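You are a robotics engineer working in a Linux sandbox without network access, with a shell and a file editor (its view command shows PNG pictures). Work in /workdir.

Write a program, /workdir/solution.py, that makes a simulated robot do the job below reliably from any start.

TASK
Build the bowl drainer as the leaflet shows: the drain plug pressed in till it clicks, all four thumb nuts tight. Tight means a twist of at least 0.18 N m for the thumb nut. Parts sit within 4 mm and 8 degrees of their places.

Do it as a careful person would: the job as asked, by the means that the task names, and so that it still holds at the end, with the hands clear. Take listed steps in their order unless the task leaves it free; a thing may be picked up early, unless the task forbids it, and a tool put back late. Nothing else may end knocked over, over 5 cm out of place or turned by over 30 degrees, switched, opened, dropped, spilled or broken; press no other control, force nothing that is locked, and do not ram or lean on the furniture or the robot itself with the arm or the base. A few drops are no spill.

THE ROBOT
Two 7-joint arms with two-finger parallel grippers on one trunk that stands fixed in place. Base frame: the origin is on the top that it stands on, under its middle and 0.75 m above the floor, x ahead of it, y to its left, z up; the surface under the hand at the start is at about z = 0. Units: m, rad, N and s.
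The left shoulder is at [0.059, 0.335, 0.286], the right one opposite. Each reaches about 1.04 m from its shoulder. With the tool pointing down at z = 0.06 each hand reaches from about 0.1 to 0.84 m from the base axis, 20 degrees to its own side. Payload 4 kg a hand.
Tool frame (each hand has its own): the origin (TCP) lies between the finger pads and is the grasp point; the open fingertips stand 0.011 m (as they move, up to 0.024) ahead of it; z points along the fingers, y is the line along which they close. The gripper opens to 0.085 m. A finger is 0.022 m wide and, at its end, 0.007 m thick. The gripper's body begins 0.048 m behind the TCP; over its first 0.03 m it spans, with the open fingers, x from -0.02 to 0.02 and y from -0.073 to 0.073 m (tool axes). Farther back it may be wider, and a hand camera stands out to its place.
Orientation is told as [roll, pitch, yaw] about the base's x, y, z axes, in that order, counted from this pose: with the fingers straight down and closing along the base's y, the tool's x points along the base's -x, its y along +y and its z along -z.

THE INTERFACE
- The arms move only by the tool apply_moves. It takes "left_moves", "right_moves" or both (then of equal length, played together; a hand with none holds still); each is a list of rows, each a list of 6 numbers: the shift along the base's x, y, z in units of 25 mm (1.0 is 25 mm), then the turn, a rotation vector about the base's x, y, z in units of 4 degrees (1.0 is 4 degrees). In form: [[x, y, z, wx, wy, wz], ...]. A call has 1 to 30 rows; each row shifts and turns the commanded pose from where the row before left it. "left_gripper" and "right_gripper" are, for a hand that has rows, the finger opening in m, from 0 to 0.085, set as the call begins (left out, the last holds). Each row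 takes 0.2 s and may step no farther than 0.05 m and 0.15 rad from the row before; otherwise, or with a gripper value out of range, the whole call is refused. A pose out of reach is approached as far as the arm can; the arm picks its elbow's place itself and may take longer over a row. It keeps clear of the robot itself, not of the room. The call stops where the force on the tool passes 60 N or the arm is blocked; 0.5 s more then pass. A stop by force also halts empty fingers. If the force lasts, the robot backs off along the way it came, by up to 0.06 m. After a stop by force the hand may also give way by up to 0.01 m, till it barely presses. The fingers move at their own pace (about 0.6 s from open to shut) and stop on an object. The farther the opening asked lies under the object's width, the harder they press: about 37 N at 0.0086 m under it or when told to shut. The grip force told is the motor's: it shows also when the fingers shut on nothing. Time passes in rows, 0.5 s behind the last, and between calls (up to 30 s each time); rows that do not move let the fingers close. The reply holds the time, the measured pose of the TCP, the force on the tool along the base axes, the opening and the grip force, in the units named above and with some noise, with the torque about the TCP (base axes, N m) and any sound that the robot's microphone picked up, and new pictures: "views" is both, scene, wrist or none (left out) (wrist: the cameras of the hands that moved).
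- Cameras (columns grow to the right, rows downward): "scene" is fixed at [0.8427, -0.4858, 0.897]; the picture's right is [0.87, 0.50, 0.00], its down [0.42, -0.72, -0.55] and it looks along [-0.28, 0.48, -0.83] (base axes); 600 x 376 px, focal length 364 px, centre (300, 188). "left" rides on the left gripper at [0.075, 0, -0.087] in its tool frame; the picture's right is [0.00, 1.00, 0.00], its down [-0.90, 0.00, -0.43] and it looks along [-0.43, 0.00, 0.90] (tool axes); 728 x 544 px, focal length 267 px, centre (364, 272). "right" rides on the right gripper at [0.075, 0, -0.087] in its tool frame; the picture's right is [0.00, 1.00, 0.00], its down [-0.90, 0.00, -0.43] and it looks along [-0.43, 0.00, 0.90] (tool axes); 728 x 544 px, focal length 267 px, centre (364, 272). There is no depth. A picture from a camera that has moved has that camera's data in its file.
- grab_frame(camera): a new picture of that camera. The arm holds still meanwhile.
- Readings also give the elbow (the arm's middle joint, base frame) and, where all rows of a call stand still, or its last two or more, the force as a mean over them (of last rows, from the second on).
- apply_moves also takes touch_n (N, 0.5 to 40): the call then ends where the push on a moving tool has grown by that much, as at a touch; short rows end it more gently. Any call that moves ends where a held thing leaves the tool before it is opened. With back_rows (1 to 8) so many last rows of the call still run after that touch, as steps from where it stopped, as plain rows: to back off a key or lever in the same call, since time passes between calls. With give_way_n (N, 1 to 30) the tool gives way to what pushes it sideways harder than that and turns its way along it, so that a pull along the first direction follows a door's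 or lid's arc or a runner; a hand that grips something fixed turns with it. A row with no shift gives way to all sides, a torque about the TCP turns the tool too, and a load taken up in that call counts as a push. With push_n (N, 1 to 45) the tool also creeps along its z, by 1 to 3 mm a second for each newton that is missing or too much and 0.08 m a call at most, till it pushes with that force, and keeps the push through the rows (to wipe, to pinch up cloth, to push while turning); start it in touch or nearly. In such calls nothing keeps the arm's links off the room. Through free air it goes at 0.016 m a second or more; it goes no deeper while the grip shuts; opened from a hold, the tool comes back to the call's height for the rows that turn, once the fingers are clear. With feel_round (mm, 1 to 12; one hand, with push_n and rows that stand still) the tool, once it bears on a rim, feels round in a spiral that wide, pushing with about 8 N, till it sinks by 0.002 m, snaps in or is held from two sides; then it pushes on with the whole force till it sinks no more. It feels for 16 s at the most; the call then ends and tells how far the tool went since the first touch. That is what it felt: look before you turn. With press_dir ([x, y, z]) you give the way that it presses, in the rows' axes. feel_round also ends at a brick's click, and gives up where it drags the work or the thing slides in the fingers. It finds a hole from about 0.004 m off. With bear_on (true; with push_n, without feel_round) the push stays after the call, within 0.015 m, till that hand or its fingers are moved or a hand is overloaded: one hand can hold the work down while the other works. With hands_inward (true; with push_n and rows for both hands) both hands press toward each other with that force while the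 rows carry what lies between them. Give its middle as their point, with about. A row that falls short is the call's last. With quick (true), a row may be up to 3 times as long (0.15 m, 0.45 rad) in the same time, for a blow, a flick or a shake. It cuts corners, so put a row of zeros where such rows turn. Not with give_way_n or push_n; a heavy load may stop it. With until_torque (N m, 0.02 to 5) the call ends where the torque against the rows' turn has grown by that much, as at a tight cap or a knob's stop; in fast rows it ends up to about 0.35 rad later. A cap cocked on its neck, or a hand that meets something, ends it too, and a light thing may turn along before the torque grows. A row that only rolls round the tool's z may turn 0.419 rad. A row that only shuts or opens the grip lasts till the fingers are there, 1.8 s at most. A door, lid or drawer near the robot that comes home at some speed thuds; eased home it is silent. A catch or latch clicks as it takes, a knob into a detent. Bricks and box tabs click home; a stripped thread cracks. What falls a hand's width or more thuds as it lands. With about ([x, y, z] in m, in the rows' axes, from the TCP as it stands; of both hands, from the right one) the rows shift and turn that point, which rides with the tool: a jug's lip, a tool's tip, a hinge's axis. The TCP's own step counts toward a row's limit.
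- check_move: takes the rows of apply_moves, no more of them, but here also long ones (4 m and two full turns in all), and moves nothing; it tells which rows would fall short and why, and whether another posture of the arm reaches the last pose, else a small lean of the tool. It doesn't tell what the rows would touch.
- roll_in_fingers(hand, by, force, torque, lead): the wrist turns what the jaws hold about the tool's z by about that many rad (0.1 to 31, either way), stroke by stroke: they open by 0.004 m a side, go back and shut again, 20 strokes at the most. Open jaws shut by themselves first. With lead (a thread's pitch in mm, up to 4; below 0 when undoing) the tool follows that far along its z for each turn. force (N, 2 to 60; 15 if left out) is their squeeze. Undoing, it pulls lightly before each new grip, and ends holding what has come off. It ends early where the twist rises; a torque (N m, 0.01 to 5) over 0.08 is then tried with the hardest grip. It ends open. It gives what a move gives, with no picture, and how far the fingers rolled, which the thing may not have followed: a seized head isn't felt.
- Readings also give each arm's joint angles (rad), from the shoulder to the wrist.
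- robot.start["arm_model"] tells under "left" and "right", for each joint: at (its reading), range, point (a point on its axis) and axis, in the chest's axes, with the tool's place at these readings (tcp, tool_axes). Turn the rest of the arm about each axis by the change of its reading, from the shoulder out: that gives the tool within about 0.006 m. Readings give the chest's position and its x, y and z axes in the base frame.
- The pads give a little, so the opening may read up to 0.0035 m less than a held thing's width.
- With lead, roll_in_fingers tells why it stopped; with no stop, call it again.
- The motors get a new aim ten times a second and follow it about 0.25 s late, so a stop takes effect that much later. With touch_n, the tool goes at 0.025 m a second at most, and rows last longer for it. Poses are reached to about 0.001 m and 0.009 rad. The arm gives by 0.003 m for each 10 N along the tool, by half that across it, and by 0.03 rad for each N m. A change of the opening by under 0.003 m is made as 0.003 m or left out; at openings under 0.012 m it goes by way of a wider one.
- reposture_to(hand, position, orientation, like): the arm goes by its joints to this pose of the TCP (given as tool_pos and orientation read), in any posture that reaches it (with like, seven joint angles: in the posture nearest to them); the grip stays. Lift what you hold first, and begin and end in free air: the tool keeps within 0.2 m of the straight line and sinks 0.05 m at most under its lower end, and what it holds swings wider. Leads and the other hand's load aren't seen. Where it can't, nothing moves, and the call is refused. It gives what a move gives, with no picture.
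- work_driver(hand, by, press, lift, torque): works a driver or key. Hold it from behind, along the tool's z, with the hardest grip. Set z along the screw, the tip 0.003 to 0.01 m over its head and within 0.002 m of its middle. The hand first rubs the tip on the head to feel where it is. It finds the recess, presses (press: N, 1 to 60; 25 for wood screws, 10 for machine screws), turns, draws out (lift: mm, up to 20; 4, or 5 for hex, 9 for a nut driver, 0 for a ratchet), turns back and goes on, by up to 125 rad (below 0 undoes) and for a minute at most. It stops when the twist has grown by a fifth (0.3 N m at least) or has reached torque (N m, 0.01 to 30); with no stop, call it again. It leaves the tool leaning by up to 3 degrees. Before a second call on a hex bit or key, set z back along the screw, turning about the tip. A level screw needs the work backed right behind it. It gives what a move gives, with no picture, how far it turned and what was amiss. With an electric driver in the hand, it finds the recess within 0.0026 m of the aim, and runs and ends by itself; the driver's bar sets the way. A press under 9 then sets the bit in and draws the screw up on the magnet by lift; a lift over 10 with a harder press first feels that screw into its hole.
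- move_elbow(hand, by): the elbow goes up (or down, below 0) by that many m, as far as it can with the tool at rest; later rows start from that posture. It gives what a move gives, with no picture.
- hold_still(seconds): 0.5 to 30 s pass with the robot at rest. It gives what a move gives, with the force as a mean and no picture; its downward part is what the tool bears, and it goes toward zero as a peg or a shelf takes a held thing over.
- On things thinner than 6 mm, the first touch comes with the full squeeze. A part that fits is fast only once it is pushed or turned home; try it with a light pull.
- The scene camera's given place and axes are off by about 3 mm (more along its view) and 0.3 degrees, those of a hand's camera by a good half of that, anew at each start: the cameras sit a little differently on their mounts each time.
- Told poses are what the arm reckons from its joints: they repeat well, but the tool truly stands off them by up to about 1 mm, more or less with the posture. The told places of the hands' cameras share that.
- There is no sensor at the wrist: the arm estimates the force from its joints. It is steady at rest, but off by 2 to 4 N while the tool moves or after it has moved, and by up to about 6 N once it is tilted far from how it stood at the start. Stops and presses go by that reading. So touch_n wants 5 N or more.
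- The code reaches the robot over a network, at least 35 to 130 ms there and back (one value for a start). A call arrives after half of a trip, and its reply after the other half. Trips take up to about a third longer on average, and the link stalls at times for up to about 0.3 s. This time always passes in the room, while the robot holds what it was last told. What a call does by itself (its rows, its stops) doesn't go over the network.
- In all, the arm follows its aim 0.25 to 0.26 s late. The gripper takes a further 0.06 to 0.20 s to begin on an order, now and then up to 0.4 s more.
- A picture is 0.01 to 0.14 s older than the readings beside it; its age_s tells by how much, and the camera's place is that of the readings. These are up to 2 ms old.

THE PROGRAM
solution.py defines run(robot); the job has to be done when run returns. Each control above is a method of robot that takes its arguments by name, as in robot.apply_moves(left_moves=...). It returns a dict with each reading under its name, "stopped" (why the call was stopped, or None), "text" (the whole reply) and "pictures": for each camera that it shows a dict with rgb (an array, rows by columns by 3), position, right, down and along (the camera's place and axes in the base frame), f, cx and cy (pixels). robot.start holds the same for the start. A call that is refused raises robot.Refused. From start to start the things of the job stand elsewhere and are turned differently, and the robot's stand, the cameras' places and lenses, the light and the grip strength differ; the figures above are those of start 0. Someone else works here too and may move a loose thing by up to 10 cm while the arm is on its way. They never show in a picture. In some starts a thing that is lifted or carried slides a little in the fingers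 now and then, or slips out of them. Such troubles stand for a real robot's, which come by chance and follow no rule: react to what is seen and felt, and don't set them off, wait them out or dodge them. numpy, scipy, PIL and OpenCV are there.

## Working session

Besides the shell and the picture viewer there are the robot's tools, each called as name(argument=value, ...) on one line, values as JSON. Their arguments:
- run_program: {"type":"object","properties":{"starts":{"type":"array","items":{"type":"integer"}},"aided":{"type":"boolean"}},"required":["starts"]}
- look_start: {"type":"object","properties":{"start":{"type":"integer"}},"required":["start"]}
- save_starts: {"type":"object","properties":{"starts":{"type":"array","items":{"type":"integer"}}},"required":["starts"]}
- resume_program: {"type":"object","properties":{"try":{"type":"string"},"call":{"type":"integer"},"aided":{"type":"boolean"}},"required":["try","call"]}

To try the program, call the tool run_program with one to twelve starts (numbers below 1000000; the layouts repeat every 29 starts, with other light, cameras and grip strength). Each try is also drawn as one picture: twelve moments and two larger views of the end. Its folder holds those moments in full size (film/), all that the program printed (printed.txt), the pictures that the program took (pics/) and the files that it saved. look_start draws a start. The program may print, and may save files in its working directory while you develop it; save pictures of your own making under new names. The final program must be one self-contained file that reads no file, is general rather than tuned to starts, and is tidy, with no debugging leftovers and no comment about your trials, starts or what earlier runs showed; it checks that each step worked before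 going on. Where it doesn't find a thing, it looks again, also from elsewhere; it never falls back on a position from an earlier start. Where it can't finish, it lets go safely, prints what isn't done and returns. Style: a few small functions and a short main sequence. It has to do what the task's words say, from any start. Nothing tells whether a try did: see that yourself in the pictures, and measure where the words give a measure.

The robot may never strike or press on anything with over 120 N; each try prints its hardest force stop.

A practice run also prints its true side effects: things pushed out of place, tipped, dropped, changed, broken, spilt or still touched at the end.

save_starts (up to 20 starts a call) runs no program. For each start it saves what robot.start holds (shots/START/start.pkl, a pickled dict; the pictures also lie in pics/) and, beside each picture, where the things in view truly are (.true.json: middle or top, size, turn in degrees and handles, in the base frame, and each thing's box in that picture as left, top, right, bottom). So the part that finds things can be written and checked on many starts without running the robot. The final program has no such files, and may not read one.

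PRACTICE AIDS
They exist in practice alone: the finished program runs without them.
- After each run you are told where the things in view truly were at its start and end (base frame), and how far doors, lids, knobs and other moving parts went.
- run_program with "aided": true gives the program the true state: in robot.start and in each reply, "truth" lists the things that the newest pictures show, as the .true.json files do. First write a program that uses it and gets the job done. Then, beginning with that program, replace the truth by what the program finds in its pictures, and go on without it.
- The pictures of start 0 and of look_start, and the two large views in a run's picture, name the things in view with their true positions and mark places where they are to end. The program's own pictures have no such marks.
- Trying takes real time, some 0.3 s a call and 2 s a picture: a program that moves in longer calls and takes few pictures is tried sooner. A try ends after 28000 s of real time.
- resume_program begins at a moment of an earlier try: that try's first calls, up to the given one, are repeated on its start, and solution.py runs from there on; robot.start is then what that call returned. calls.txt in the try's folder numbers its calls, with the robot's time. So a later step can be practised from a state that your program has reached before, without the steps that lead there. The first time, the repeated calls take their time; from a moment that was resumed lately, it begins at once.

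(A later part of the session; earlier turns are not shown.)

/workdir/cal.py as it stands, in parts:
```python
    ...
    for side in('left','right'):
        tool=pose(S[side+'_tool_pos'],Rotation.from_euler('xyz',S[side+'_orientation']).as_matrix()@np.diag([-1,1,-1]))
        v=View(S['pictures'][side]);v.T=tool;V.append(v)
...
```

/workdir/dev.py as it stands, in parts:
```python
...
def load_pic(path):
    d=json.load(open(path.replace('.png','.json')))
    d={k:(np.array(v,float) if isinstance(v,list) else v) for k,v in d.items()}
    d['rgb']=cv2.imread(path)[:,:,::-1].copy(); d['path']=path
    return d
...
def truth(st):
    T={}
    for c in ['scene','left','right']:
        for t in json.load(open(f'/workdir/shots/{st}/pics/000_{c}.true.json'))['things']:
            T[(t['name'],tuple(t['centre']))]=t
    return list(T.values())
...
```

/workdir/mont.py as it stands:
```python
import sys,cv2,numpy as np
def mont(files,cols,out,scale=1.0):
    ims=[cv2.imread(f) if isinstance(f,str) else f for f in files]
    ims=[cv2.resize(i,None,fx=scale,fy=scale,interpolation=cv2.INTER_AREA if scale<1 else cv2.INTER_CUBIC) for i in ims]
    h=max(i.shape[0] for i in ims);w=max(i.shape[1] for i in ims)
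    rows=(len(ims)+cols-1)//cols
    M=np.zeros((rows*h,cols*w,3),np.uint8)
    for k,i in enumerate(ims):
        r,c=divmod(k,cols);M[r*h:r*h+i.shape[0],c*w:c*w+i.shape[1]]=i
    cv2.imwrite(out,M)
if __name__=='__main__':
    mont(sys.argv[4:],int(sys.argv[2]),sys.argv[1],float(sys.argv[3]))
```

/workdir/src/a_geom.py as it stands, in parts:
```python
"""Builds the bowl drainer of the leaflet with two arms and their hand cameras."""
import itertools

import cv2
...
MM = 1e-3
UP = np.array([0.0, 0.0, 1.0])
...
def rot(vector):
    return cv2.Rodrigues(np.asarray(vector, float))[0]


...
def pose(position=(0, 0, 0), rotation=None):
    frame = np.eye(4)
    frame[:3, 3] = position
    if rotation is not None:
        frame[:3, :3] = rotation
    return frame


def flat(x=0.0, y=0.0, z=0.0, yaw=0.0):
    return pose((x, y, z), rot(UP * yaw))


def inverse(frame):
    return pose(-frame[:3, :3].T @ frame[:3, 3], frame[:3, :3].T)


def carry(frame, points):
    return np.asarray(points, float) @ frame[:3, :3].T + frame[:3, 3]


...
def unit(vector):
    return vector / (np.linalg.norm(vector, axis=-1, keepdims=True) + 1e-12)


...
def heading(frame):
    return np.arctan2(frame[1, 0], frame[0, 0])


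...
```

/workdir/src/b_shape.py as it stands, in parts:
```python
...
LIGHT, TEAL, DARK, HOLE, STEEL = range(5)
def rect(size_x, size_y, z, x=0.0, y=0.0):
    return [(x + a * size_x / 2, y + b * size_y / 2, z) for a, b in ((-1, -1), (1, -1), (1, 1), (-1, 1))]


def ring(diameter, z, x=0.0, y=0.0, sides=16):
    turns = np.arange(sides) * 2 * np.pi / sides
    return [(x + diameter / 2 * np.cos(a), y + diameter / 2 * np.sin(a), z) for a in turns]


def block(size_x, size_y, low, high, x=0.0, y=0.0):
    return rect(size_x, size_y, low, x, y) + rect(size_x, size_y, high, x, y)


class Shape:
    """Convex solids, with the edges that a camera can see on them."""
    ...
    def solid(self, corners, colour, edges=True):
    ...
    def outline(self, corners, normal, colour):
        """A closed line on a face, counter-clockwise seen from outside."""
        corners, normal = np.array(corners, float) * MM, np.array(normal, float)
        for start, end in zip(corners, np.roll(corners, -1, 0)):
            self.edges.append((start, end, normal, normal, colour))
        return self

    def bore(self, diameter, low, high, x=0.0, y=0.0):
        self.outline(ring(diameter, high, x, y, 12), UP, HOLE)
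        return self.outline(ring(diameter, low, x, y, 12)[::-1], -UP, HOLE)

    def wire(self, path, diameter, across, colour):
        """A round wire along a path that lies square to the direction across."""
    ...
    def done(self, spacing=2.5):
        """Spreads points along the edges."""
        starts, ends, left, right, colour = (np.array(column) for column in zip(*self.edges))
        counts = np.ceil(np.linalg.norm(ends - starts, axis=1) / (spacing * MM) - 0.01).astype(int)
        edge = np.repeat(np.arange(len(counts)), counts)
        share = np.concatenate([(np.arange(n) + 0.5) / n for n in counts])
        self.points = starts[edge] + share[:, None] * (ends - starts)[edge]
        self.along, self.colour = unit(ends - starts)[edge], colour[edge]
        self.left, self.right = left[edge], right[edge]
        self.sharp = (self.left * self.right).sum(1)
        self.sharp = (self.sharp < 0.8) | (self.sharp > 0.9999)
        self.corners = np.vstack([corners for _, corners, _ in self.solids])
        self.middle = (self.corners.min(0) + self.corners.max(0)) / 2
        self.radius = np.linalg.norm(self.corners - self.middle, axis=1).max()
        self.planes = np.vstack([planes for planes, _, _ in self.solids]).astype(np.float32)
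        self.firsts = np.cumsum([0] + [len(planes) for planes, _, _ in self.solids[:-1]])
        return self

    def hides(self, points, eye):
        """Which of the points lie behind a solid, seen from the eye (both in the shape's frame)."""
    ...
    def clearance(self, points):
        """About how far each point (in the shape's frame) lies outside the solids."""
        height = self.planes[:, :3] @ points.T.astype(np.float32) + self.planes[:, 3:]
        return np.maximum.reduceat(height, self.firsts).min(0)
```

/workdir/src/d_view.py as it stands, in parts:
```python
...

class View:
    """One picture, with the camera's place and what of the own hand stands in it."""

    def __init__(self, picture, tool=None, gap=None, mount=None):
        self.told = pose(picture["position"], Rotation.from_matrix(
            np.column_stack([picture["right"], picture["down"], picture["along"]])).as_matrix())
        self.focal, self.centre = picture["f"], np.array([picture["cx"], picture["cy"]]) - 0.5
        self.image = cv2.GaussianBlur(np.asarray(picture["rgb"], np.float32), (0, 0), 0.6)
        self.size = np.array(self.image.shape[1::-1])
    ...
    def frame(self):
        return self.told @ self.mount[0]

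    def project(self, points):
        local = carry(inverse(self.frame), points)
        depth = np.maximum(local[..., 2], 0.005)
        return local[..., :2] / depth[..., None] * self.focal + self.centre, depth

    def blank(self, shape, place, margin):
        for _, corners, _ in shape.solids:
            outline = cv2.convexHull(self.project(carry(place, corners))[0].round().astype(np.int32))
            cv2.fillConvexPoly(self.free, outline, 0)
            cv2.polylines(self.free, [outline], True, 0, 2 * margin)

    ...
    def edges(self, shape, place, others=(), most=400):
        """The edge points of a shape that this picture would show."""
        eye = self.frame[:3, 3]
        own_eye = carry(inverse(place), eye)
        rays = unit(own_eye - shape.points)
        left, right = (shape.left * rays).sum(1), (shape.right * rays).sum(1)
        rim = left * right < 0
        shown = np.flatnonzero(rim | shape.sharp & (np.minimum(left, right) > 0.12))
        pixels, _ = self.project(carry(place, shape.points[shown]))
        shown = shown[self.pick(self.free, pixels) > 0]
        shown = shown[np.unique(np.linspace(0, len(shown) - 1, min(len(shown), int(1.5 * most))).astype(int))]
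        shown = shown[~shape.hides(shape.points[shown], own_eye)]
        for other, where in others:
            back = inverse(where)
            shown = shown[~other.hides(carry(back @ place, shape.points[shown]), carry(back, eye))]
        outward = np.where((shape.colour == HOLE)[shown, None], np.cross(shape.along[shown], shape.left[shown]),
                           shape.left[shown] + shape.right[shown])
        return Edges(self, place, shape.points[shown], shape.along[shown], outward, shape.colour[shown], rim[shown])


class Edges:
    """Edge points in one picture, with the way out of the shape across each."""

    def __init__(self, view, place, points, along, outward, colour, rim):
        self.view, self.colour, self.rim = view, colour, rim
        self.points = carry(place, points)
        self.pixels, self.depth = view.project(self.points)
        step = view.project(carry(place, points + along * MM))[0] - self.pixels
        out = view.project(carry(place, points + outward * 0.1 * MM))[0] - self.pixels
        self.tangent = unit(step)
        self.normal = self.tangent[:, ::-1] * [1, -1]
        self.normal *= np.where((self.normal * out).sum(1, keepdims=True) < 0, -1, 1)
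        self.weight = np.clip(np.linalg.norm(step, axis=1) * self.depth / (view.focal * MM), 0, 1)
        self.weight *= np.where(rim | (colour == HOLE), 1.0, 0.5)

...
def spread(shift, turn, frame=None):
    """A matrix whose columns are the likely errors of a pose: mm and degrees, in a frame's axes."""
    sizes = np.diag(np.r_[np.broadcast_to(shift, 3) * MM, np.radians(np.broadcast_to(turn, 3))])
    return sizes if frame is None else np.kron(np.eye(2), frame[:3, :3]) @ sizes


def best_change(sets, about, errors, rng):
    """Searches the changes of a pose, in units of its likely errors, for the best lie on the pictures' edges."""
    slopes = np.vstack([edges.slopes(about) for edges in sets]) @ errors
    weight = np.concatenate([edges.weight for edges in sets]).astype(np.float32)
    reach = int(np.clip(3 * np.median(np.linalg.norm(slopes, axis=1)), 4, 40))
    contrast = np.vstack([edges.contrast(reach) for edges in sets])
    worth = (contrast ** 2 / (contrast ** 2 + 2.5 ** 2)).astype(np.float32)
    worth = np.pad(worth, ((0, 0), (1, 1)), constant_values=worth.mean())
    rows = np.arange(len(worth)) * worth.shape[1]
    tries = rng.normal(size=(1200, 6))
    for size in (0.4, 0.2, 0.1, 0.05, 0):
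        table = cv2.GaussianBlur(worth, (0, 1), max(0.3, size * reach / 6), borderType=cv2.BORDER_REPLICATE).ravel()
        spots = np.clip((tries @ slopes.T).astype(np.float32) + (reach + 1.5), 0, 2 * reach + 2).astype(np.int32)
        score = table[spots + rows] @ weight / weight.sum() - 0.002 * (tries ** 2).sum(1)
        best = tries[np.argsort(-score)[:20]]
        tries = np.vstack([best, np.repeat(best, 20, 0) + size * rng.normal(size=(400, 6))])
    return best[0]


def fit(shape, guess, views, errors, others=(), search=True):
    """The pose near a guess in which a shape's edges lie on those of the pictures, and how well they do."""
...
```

View /workdir/v/a.png

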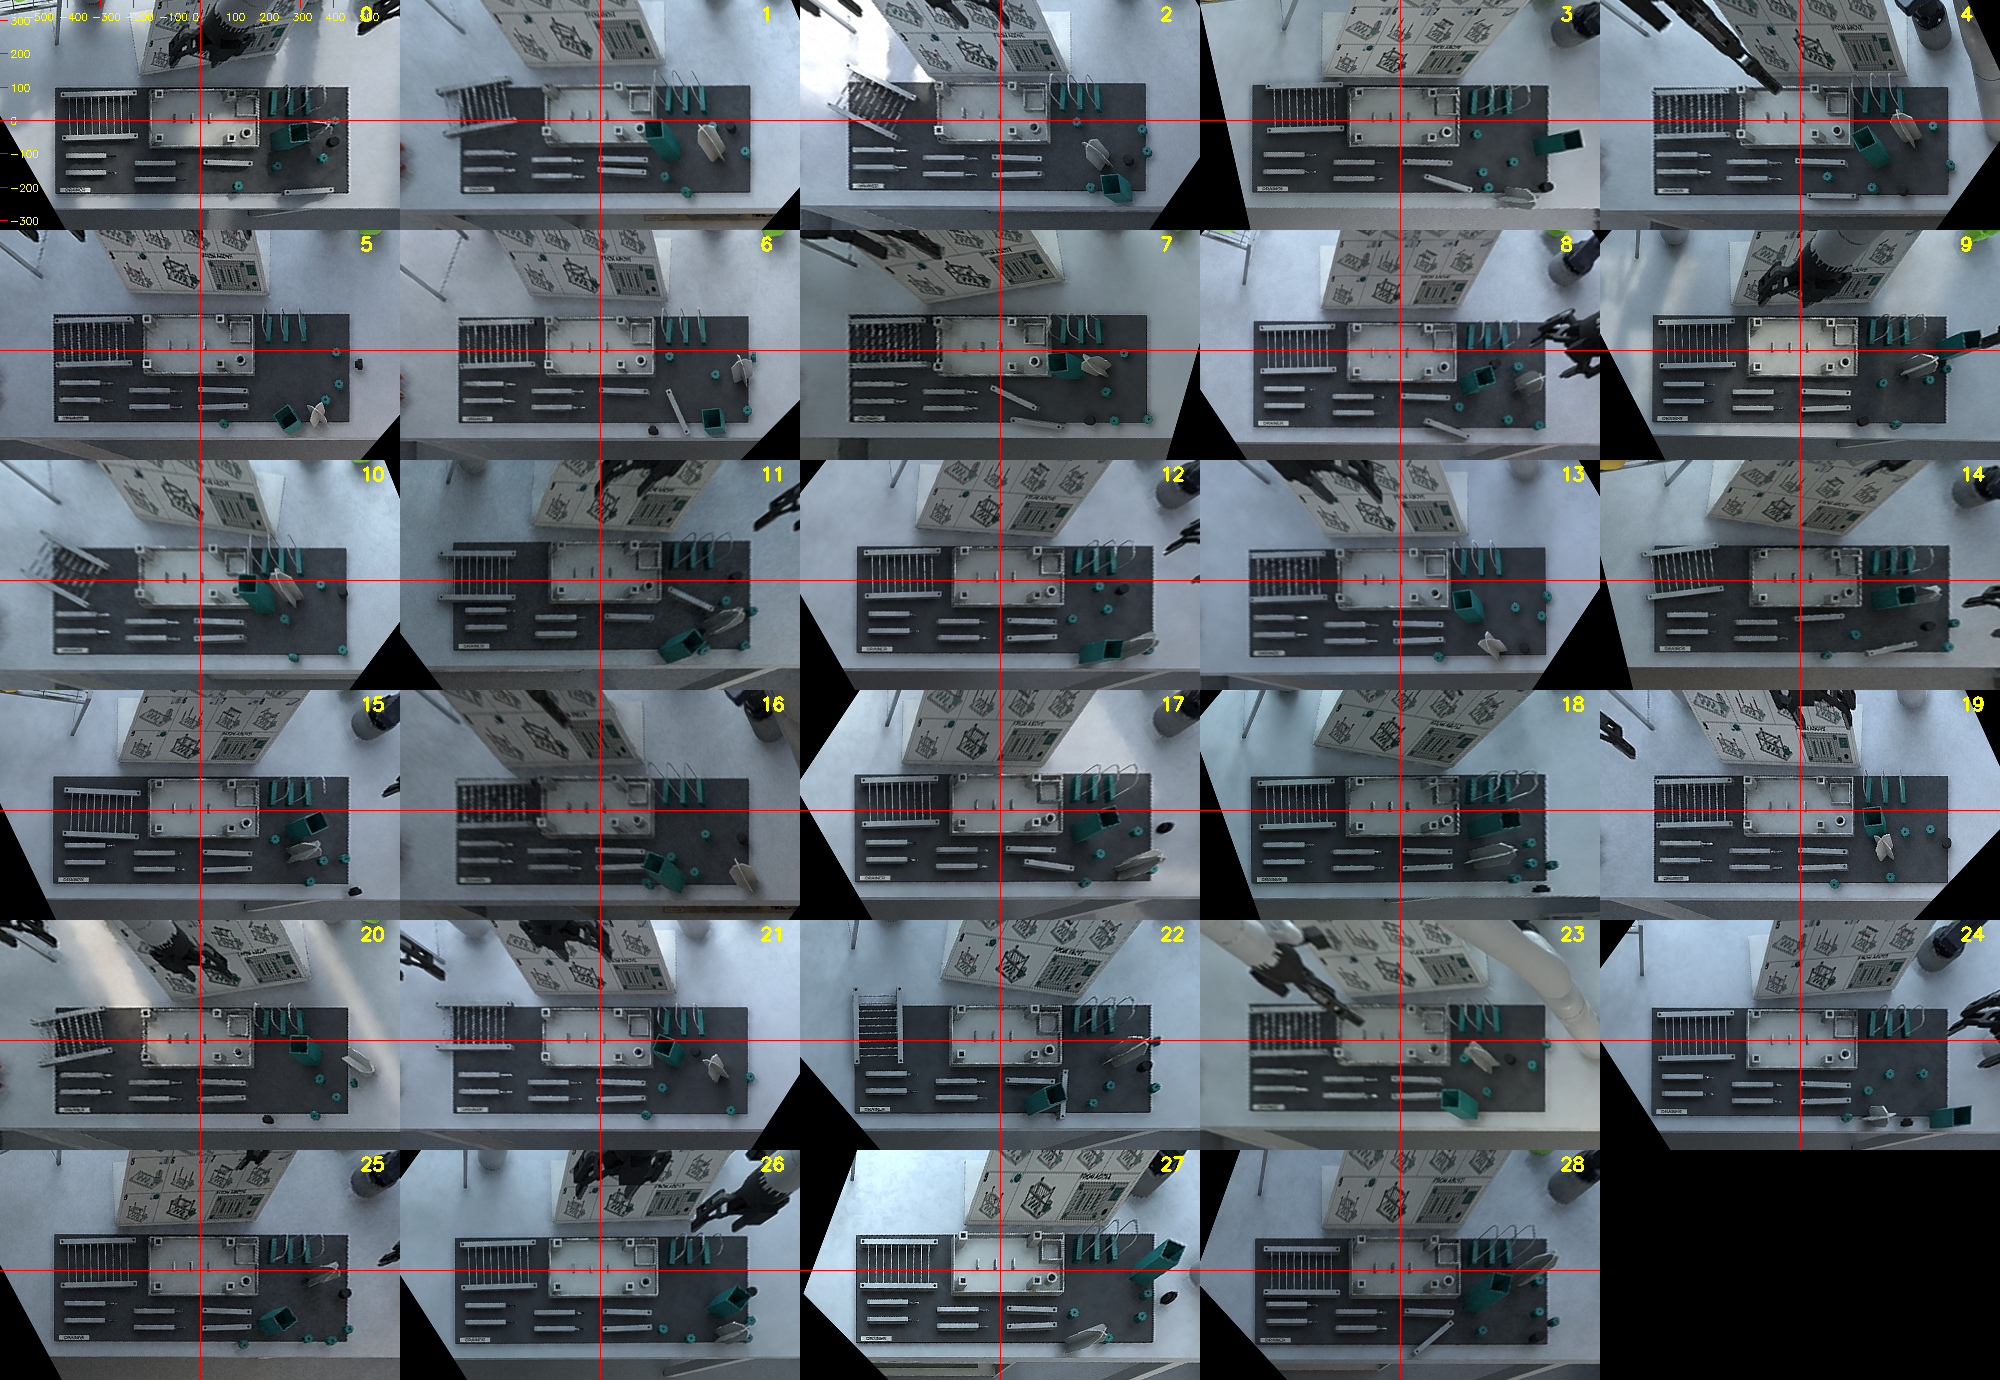

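```bash
cd /workdir; python - <<'E'
from dims import *
def tri(obs):
    A=np.zeros((3,3));b=np.zeros(3)
    for p,u in obs:
        d=unit(p['right']*(u[0]-p['cx'])/p['f']+p['down']*(u[1]-p['cy'])/p['f']+p['along']);M=np.eye(3)-np.outer(d,d);A+=M;b+=M@p['position']
    return np.linalg.solve(A,b)
fs=sorted(glob.glob('runs/004_start1/pics/*left.png'))[2:];P=[load_pic(f) for f in fs]
s=lambda x,y:((x%946)/1.3,(y%494)/1.3)
print('R top-left',tri([(P[0],s(203,62)),(P[1],s(1512,65))]),'line',tri([(P[0],s(454,130)),(P[1],s(1737,131))]))
print('bottom',tri([(P[2],s(655,821)),(P[3],s(1311,817))]),tri([(P[2],s(578,616)),(P[3],s(1164,612))]))
E
cd src; python - <<'E'
s=open('b_shape.py').read()
s=s.replace('''    def bore(self''','''    def prism(self, corners, height, colour):
        """The edges of an upright prism whose counter-clockwise outline need not be convex."""
        corners = np.array(corners, float) * MM
        ends, rise = np.roll(corners, -1, 0), UP * height * MM
        sides = unit(np.cross(ends - corners, UP))
        for start, end, side, before in zip(corners, ends, sides, np.roll(sides, 1, 0)):
            self.edges += [(start, end, side, -UP, colour), (start + rise, end + rise, side, UP, colour),
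                           (start, start + rise, side, before, colour)]
        return self

    def bore(self''')
s=s.replace('''        counts = np.ceil(np.linalg.norm(ends - starts, axis=1) / (spacing * MM) - 0.01).astype(int)
''','''        lengths = np.linalg.norm(ends - starts, axis=1) / MM
        counts = np.ceil(lengths / spacing - 0.01).astype(int)
''')
s=s.replace('''        self.left, self.right = left[edge], right[edge]
''','''        self.left, self.right = left[edge], right[edge]
        self.worth = (np.minimum(1, np.sqrt(20 / lengths)) * lengths / counts / spacing)[edge]
''')
open('b_shape.py','w').write(s)
s=open('d_view.py').read()
a=s.index('class View');b=s.index('    def project')
s=s[:a]+'''CAMERA = pose((0.0751, 0, -0.0873), np.array([[0, -0.90251, -0.43067], [1, 0, 0], [0, -0.43067, 0.90251]]))


def told_place(picture):
    axes = np.column_stack([picture["right"], picture["down"], picture["along"]])
    return pose(picture["position"], Rotation.from_matrix(axes).as_matrix())


class View:
    """One picture, with the camera's place and the parts of it that the own hand leaves free."""

    def __init__(self, picture, frame, tool=None, gap=None):
        self.frame, self.back, self.tool = frame, inverse(frame), tool
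        self.focal, self.centre = picture["f"], np.array([picture["cx"], picture["cy"]]) - 0.5
        self.image = cv2.GaussianBlur(np.asarray(picture["rgb"], np.float32), (0, 0), 0.6)
        self.size = np.array(self.image.shape[1::-1])
        self.free = np.zeros(self.image.shape[:2], np.uint8)
        self.free[2:-2, 2:-2] = 1
        if tool is not None:
            self.blank(gripper(round(gap / MM)), tool, 2)

'''+s[b:]
s=s.replace("carry(inverse(self.frame), points)","carry(self.back, points)")
s=s.replace('''        outward = np.where((shape.colour == HOLE)[shown, None], np.cross(shape.along[shown], shape.left[shown]),
                           shape.left[shown] + shape.right[shown])
        return Edges(self, place, shape.points[shown], shape.along[shown], outward, shape.colour[shown], rim[shown])
''','''        return Edges(self, shape, place, shown, rim[shown])
''')
s=s.replace('''    def __init__(self, view, place, points, along, outward, colour, rim):
        self.view, self.colour, self.rim = view, colour, rim
''','''    def __init__(self, view, shape, place, shown, rim):
        points, along, colour = shape.points[shown], shape.along[shown], shape.colour[shown]
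        outward = np.where((colour == HOLE)[:, None], np.cross(along, shape.left[shown]),
                           shape.left[shown] + shape.right[shown])
        self.view, self.colour, self.rim = view, colour, rim
''')
s=s.replace("self.weight *= np.where(rim | (colour == HOLE), 1.0, 0.5)","self.weight *= np.where(rim | (colour == HOLE), 1.0, 0.5) * shape.worth[shown]")
open('d_view.py','w').write(s)
s=open('a_geom.py').read()
s=s.replace("import itertools\n","import functools\nimport itertools\n")
open('a_geom.py','w').write(s)
E
cat > c_parts.py <<'E'

def finger_tip(gap):
    """How far the fingertips stand ahead of the tool's origin."""
    return np.sqrt(0.0575 ** 2 - (gap / 2 - 0.0055) ** 2) - 0.033


@functools.lru_cache(maxsize=None)
def gripper(gap):
    """The hand at an opening of so many mm, in the tool's frame."""
    shape, half, tip = Shape(), gap / 2, finger_tip(gap * MM) / MM
    for side in (-1, 1):
        def plate(width, *outline):
            shape.solid([(x, side * (half + y), tip - z) for x in (-width / 2, width / 2) for y, z in outline], DARK)
        plate(22, (0, 0), (7, 0), (7, 38), (0, 38))
        plate(15, (7, 10), (12, 11), (14, 45), (7, 45))
        plate(27, (3, 40), (13, 38), (31, 51), (31, 62), (3, 52))
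        plate(39, (2, 42), (13, 42), (20 - half, 77 + tip), (7 - half, 77 + tip))
        plate(27, (20, 52), (31, 52), (58 - 0.7 * half, 88 + tip), (44 - 0.7 * half, 88 + tip))
    shape.solid(block(30, 36, -70, -48), DARK).solid(ring(76, -62, sides=8) + ring(94, -95, sides=8), DARK)
    return shape.done(5)


def wrist():
    """The wrist and its camera, in the tool's frame."""
    return Shape().solid(ring(96, -95, sides=8) + ring(96, -350, sides=8), DARK).solid(
        block(66, 46, -125, -76, 62), DARK).done(8)


def finger_marks():
    """The bright strips and the dark holes on the open fingers, which show how the camera sits."""
    shape = Shape().solid(block(1, 1, -200, -199), DARK, False)
    for side in (-1, 1):
        strip = [(11, side * y, z) for y, z in ((44.11, -26.06), (44.11, 8.62), (49.56, 8.62), (49.56, -26.06))]
        shape.outline(strip[::side], (1, 0, 0), HOLE)
        for y, z in ((29.56, -57.66), (23.96, -64.22)):
            shape.outline([(19.5, side * y + a, z + b) for a, b, _ in ring(2.23, 0, sides=12)], (1, 0, 0), HOLE)
    return shape.done(1.5)


SOCKETS = [(x, y) for x in (70, -140) for y in (64, -64)]
RIBS = [(-87, 0), (-35, 0), (17, 0)]
POCKET, DRAIN = (123, 35), (123, -46)


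def tray():
    shape = Shape().solid(block(319, 169, 0, 6), LIGHT, False)
    for side in (-1, 1):
        shape.solid(block(320, 4, 0, 15.6, 0, side * 83), LIGHT).solid(block(4, 162, 0, 15.6, side * 158), LIGHT)
        shape.solid(block(59, 3.2, 6, 18, POCKET[0], POCKET[1] + side * 27.9), LIGHT)
        shape.solid(block(3.2, 52.6, 6, 18, POCKET[0] + side * 27.9, POCKET[1]), LIGHT)
    for spot in SOCKETS:
        shape.solid(block(24, 24, 6, 30, *spot), LIGHT).outline(rect(13.2, 13.2, 30, *spot), UP, HOLE)
    for spot in RIBS:
        shape.solid(rect(6, 28, 6, *spot) + rect(4.5, 27, 15, *spot), LIGHT)
    shape.solid(ring(28, 6, *DRAIN) + ring(28, 19.5, *DRAIN), LIGHT).outline(ring(19, 19.5, *DRAIN), UP, HOLE)
    return shape.done()


def hoop():
    half = [(0, 30, 14.6)] + [(0, 14.6 + 15.4 * np.cos(a), 50.9 + 15.4 * np.sin(a)) for a in np.arange(4) * np.pi / 6]
    path = half + [(0, -y, z) for _, y, z in half[::-1]]
    return Shape().solid(block(13.8, 71.8, 0, 14.6), TEAL).wire(path, 3.6, (1, 0, 0), LIGHT).done()


def plug():
    return Shape().solid(ring(29, 6) + ring(29, 18), DARK).solid(ring(17, 0) + ring(17, 6), DARK).done()


def holder():
    return Shape().solid(block(51.6, 51.6, 0, 69.5), TEAL).outline(rect(45.8, 45.8, 69.5), UP, LIGHT).done()


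def divider():
    shape, plate = Shape(), rect(52.8, 3, 0) + block(60.8, 3, 8, 65.5) + rect(24.3, 3, 83.7)
    for yaw in (-np.pi / 4, np.pi / 4):
        shape.solid(carry(flat(yaw=yaw), plate), LIGHT)
    return shape.done()


def leg():
    shape = Shape().solid(rect(9, 9, 0) + block(12.7, 12.7, 3, 120), LIGHT)
    return shape.wire([(0, 0, 120), (0, 0, 151)], 5.6, (1, 0, 0), STEEL).done()


def shelf():
    shape = Shape()
    for y in (-64, 64):
        shape.solid(block(224.6, 15.2, 0, 11.3, 0, y), LIGHT).bore(7, 0, 11.3, 105, y).bore(7, 0, 11.3, -105, y)
    for x in np.arange(-4, 5) * 22:
        shape.wire([(x, -56.4, 7), (x, 56.4, 7)], 2.9, (1, 0, 0), LIGHT)
    return shape.done(3)


def rail():
    return Shape().solid(block(14.5, 145, 0, 12.9), LIGHT).bore(7.4, 0, 12.9, 0, 64).bore(7.4, 0, 12.9, 0, -64).done()


def nut():
    star = [point for k in range(8) for point in carry(flat(yaw=k * np.pi / 4), [
        (12.9, -1.3, 4.5), (12.9, 1.3, 4.5), (10.7, 4.43, 4.5)])]
    shape = Shape().solid(ring(23, 4.5) + ring(23, 15.8), TEAL, False).prism(star, 11.3, TEAL)
    return shape.solid(ring(14, 0) + ring(14, 4.5), TEAL).bore(6.4, 0, 15.8).done(2)


def mat():
    return Shape().solid(block(880, 320, 0, 6), DARK).done(6)

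E
cat > e_find.py <<'E'

# ---------------------------------------------------------------- finding things

def tealness(colours):
    return np.clip((colours[..., 1] - colours[..., 0]) / (colours[..., 1] + 8) * 4 - 0.8, 0, 1)


class Evidence:
    """What several pictures show at each height over a patch of the table, laid out as maps."""

    def __init__(self, views, frame, size, cell=2 * MM):
        self.views, self.frame, self.cell, self.levels = views, frame, cell, {}
        self.counts = np.round(np.array(size) / cell).astype(int)
        self.corner = -np.array(size) / 2

    def level(self, height):
        """Maps at a height (mm): edges facing eight ways, then teal, bright and dark."""
        if height not in self.levels:
            maps, weights = np.zeros((11, *self.counts[::-1]), np.float32), 0.15
            grid = np.array([[self.cell, 0, self.corner[0]], [0, self.cell, self.corner[1]], [0, 0, height * MM], [0, 0, 1]])
            for view in self.views:
                lens = np.array([[view.focal, 0, view.centre[0]], [0, view.focal, view.centre[1]], [0, 0, 1]])
                warp = lens @ (view.back @ self.frame)[:3] @ grid
                depth = warp[2] @ np.stack(np.broadcast_arrays(*np.ogrid[:self.counts[1], :self.counts[0]][::-1], 1), 1)
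                image, free = (cv2.warpPerspective(source, warp, tuple(self.counts), flags=cv2.WARP_INVERSE_MAP | cv2.INTER_LINEAR)
                               for source in (view.image, view.free))
                weight = (cv2.erode(free, None) * (depth > 0.03) / (0.5 + (depth / 0.4) ** 2)).astype(np.float32)
                maps += weight * self.features(image)
                weights = weights + weight
            self.levels[height] = (maps / weights * 255).astype(np.uint8)
        return self.levels[height]

    @staticmethod
    def features(image):
        grey = image @ np.float32([0.45, 0.35, 0.2])
        dx, dy = (cv2.Sobel(grey, cv2.CV_32F, *way) / (4 * (2 + 0.035 * grey)) for way in ((1, 0), (0, 1)))
        power = dx * dx + dy * dy + 1e-6
        strength = 1 / (power + 2.0 ** 2) / power ** 2
        maps = []
        for way in np.arange(8) * np.pi / 8:
            across = (np.float32(np.cos(way)) * dx + np.float32(np.sin(way)) * dy) ** 2
            maps.append(across * across * across * strength)
        ratio = (grey + 3) / (cv2.blur(grey, (25, 25)) + 3)
        return np.array(maps + [tealness(image), np.clip(ratio * 2 - 1.2, 0, 1), np.clip(2.2 - ratio * 2.2, 0, 1)])

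    def candidates(self, shape, rest, turn, count):
        """The likeliest poses of a shape that lies as in rest, turned about the vertical by up to turn."""
        points, ways, tops, colours = template(shape, rest)
        step = min(np.radians(15), 2.2 * self.cell / np.linalg.norm(points[:, :2], axis=1).max())
        margin = int(np.abs(points[:, :2]).max() * 1.5 / self.cell) + 2
        heights = (np.round(np.r_[points[:, 2], tops[:, 2]] / (4 * MM)) * 4 + 2).astype(int)
        padded = {h: np.pad(self.level(h), ((0, 0), (margin, margin), (margin, margin))) for h in set(heights)}
        best, best_yaw = np.zeros(self.counts[::-1], np.uint16), np.zeros(self.counts[::-1], np.float32)
        for yaw in np.linspace(0, turn, int(np.ceil(turn / step)), endpoint=False):
            cells = np.round(carry(flat(yaw=yaw), np.vstack([points, tops]))[:, :2] / self.cell).astype(int) + margin
            layers = np.r_[np.round((ways + yaw) / (np.pi / 8)).astype(int) % 8, 8 + colours]
            score = np.zeros_like(best)
            for (x, y), height, layer in zip(cells, heights, layers):
                score += padded[height][layer, y:y + best.shape[0], x:x + best.shape[1]]
            best_yaw[score > best] = yaw
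            best = np.maximum(best, score)
        rows, columns = np.nonzero(best == cv2.dilate(best, np.ones((9, 9), np.uint8)))
        order = np.argsort(-best[rows, columns].astype(int))[:count]
        return [(best[y, x] / 255 / len(heights),
                 self.frame @ flat(*(self.corner + np.array([x, y]) * self.cell), 0, best_yaw[y, x]) @ rest)
                for y, x in zip(rows[order], columns[order])]


def template(shape, rest, count=48):
    """A shape from above: edge points with the ways they face, and points on its top with their colours."""
    eye = carry(inverse(rest), UP * 10)
    left, right = (shape.left @ rest[2, :3]), (shape.right @ rest[2, :3])
    along = shape.along @ rest[:3, :3].T
    good = (np.maximum(left, right) > 0.1) & ((np.minimum(left, right) < 0.1) | shape.sharp) & (np.abs(along[:, 2]) < 0.8)
    good &= ~shape.hides(shape.points, eye) & (shape.colour != STEEL)
    shares = np.cumsum(shape.worth * good)
    chosen = np.searchsorted(shares, (np.arange(count) + 0.5) / count * shares[-1])
    points = carry(rest, shape.points[chosen])
    inside = shape.points[chosen] - 2.5 * MM * np.where((left < right)[chosen, None], shape.left[chosen], shape.right[chosen])
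    painted = np.flatnonzero((shape.colour[chosen] == shape.solids[0][2]) & (shape.clearance(inside) < 0.5 * MM))[::2]
    tops = carry(rest, inside[painted])
    colours = np.full(len(tops), {TEAL: 0, LIGHT: 1, DARK: 2}[shape.solids[0][2]])
    return points, np.arctan2(along[chosen, 1], along[chosen, 0]) + np.pi / 2, tops, colours

E
cd ..; cat > lib.py <<'E'
import os,sys
os.environ['OMP_NUM_THREADS']='1';os.environ['OPENBLAS_NUM_THREADS']='1'
import glob
exec(compile(''.join(open(f).read() for f in sorted(glob.glob('/workdir/src/[a-z]_*.py'))),'/workdir/all.py','exec'))
open('/workdir/all.py','w').write(''.join(open(f).read() for f in sorted(glob.glob('/workdir/src/[a-z]_*.py'))))
cv2.setNumThreads(1)
from dev import *
from mont import mont
def draw(v,items,scale=2,gamma=1):
    im=cv2.resize((255*(v.image[:,:,::-1].clip(0,255)/255)**gamma).astype('u1'),None,fx=scale,fy=scale,interpolation=cv2.INTER_CUBIC)
    for sh,T in items:
        e=v.edges(sh,T,[(m,U) for m,U in items if U is not T],3000)
        for p in e.pixels: cv2.circle(im,tuple(((p+.5)*scale*8-4).astype(int)),5,(0,0,255),-1,shift=3)
    return im
def start_views(st):
    S=start(st);V=[View(S['pictures']['scene'],told_place(S['pictures']['scene']))]
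    M=finger_marks();M.middle=CAMERA[:3,3]
    for side in('left','right'):
        p=S['pictures'][side];tool=pose(S[side+'_tool_pos'],told_place(p)[:3,:3]@CAMERA[:3,:3].T)
        P,q=fit(M,np.eye(4),[View(p,CAMERA)],spread(2.5,.15))
        V.append(View(p,tool@inverse(P)@CAMERA,tool,S[side+'_finger_gap']))
    return V
E
cat > t1.py <<'E'
from lib import *
import time
SH=dict(tray=tray(),hoop=hoop(),plug=plug(),holder=holder(),divider=divider(),leg=leg(),shelf=shelf(),rail=rail(),nut=nut())
def rest(sh,R=np.eye(3)):
    T=pose((0,0,0),R);c=carry(T,sh.corners);m=carry(T,sh.middle);return pose((-m[0],-m[1],.006-c[:,2].min()),R)
turn=dict(tray=2,hoop=1,plug=.05,holder=.5,divider=.5,leg=2,shelf=1,rail=1,nut=.25)
for st in map(int,sys.argv[1:]):
    V=start_views(st);tr=truth(st);t0=time.time()
    E=Evidence(V,flat(.55,0),(.9,1.2),4*MM);c=E.candidates(mat(),np.eye(4),np.pi,3)
    M,q=fit(mat(),c[0][1],V,spread((8,8,0),(0,0,1)));print(st,'mat',[round(x[0],2) for x in c],M[:2,3].round(3),round(np.degrees(heading(M)),1),round(q,2),round(time.time()-t0,1))
    E=Evidence(V,M,(1.1,.56))
    for n,sh in SH.items():
        t0=time.time();T=[t for t in tr if n in t['name']]
        c=E.candidates(sh,rest(sh,rot([np.pi/2,0,0]) if n=='leg' else np.eye(3)),turn[n]*np.pi,7)
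        print('  ',n,' '.join('%.2f%s'%(s,'*' if min(np.linalg.norm(carry(P,sh.middle)[:2]-t['centre'][:2]) for t in T)<.012 else '') for s,P in c),[t['tilt'] for t in T if t['tilt'] and n!='leg'],round(time.time()-t0,1))
E
python t1.py 0 5 16 24
```

```text
R top-left [ 0.14929065 -0.03037037  0.25633315] line [0.16022278 0.07298817 0.2351901 ]
bottom [0.25257388 0.02364368 0.0831377 ] [ 0.20839972 -0.02626917  0.16020142]
0 mat [np.float64(0.6), np.float64(0.46), np.float64(0.46)] [0.522 0.003] 90.0 0.71 0.4
   tray 0.67* 0.51 0.44 0.44 0.43 0.43 0.42 [] 0.9
   hoop 0.65* 0.64* 0.59* 0.48 0.48 0.47 0.46 [] 0.2
   plug 0.46 0.42 0.41 0.41 0.41 0.40 0.40 [] 0.0
   holder 0.71* 0.50 0.36 0.36 0.35 0.35 0.35 [] 0.1
   divider 0.53 0.52 0.52 0.52 0.51 0.51 0.50* [] 0.3
   leg 0.77 0.76* 0.75* 0.75 0.71 0.71 0.69 [] 0.4
   shelf 0.71* 0.64 0.62 0.61 0.58 0.56 0.55 [] 0.4
   rail 0.67* 0.65 0.62 0.61 0.59 0.58 0.58 [] 0.1
   nut 0.59 0.57 0.56* 0.52* 0.39 0.39 0.39 [] 0.0
5 mat [np.float64(0.61), np.float64(0.45), np.float64(0.45)] [ 0.521 -0.05 ] 90.0 0.61 0.3
   tray 0.66* 0.47 0.44 0.43 0.43 0.42 0.41 [] 0.8
   hoop 0.62* 0.62* 0.55* 0.52 0.52 0.51 0.51 [] 0.2
   plug 0.54* 0.42 0.40 0.40 0.40 0.39 0.39 [94] 0.0
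   holder 0.43 0.38* 0.37 0.37 0.37 0.36 0.36 [9] 0.1
   divider 0.53 0.53 0.53 0.53 0.53 0.52 0.52 [] 0.2
   leg 0.78* 0.77 0.77* 0.76 0.76 0.76* 0.74 [] 0.4
   shelf 0.69* 0.61 0.61 0.60 0.58 0.55 0.55 [] 0.3
   rail 0.71* 0.66 0.65* 0.64 0.63 0.62 0.60 [] 0.1
   nut 0.62* 0.49 0.48 0.41* 0.35 0.34 0.34 [39] 0.0
16 mat [np.float64(0.41), np.float64(0.33), np.float64(0.32)] [ 0.578 -0.122] 135.1 0.62 0.4
   tray 0.66* 0.48 0.40 0.40 0.40 0.39 0.39 [] 0.8
   hoop 0.69* 0.66* 0.65* 0.46 0.45 0.45 0.45 [] 0.2
   plug 0.54* 0.37 0.37 0.37 0.36 0.36 0.36 [] 0.0
   holder 0.66* 0.38 0.37 0.33 0.32 0.32 0.32 [] 0.1
   divider 0.53 0.50 0.50 0.49 0.48 0.48 0.47 [14] 0.2
   leg 0.69 0.68 0.68 0.67 0.67 0.67 0.67 [] 0.3
   shelf 0.62* 0.56 0.54 0.53 0.52 0.50 0.48 [] 0.3
   rail 0.68* 0.67* 0.55 0.54 0.53 0.52 0.52 [] 0.1
   nut 0.71* 0.64 0.62 0.40* 0.39 0.38 0.38 [47] 0.0
24 mat [np.float64(0.41), np.float64(0.35), np.float64(0.34)] [ 0.512 -0.055] 135.0 0.57 0.4
   tray 0.66* 0.50 0.42 0.41 0.40 0.39 0.39 [] 0.9
   hoop 0.67* 0.58* 0.51 0.47 0.44 0.44 0.44 [] 0.2
   plug 0.62* 0.49 0.48 0.41 0.40 0.39 0.38 [94] 0.0
   holder 0.55* 0.39 0.38 0.32 0.32 0.32 0.32 [10] 0.1
   divider 0.50 0.48 0.48 0.47 0.47 0.47 0.47 [17] 0.2
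   leg 0.69 0.68 0.68 0.68 0.68 0.68 0.68 [] 0.4
   shelf 0.67* 0.61 0.60 0.57 0.55 0.52 0.52 [] 0.3
   rail 0.68* 0.67* 0.57 0.57 0.55 0.54 0.53 [] 0.1
   nut 0.70* 0.69 0.62 0.44 0.42 0.41 0.41 [40] 0.0
```

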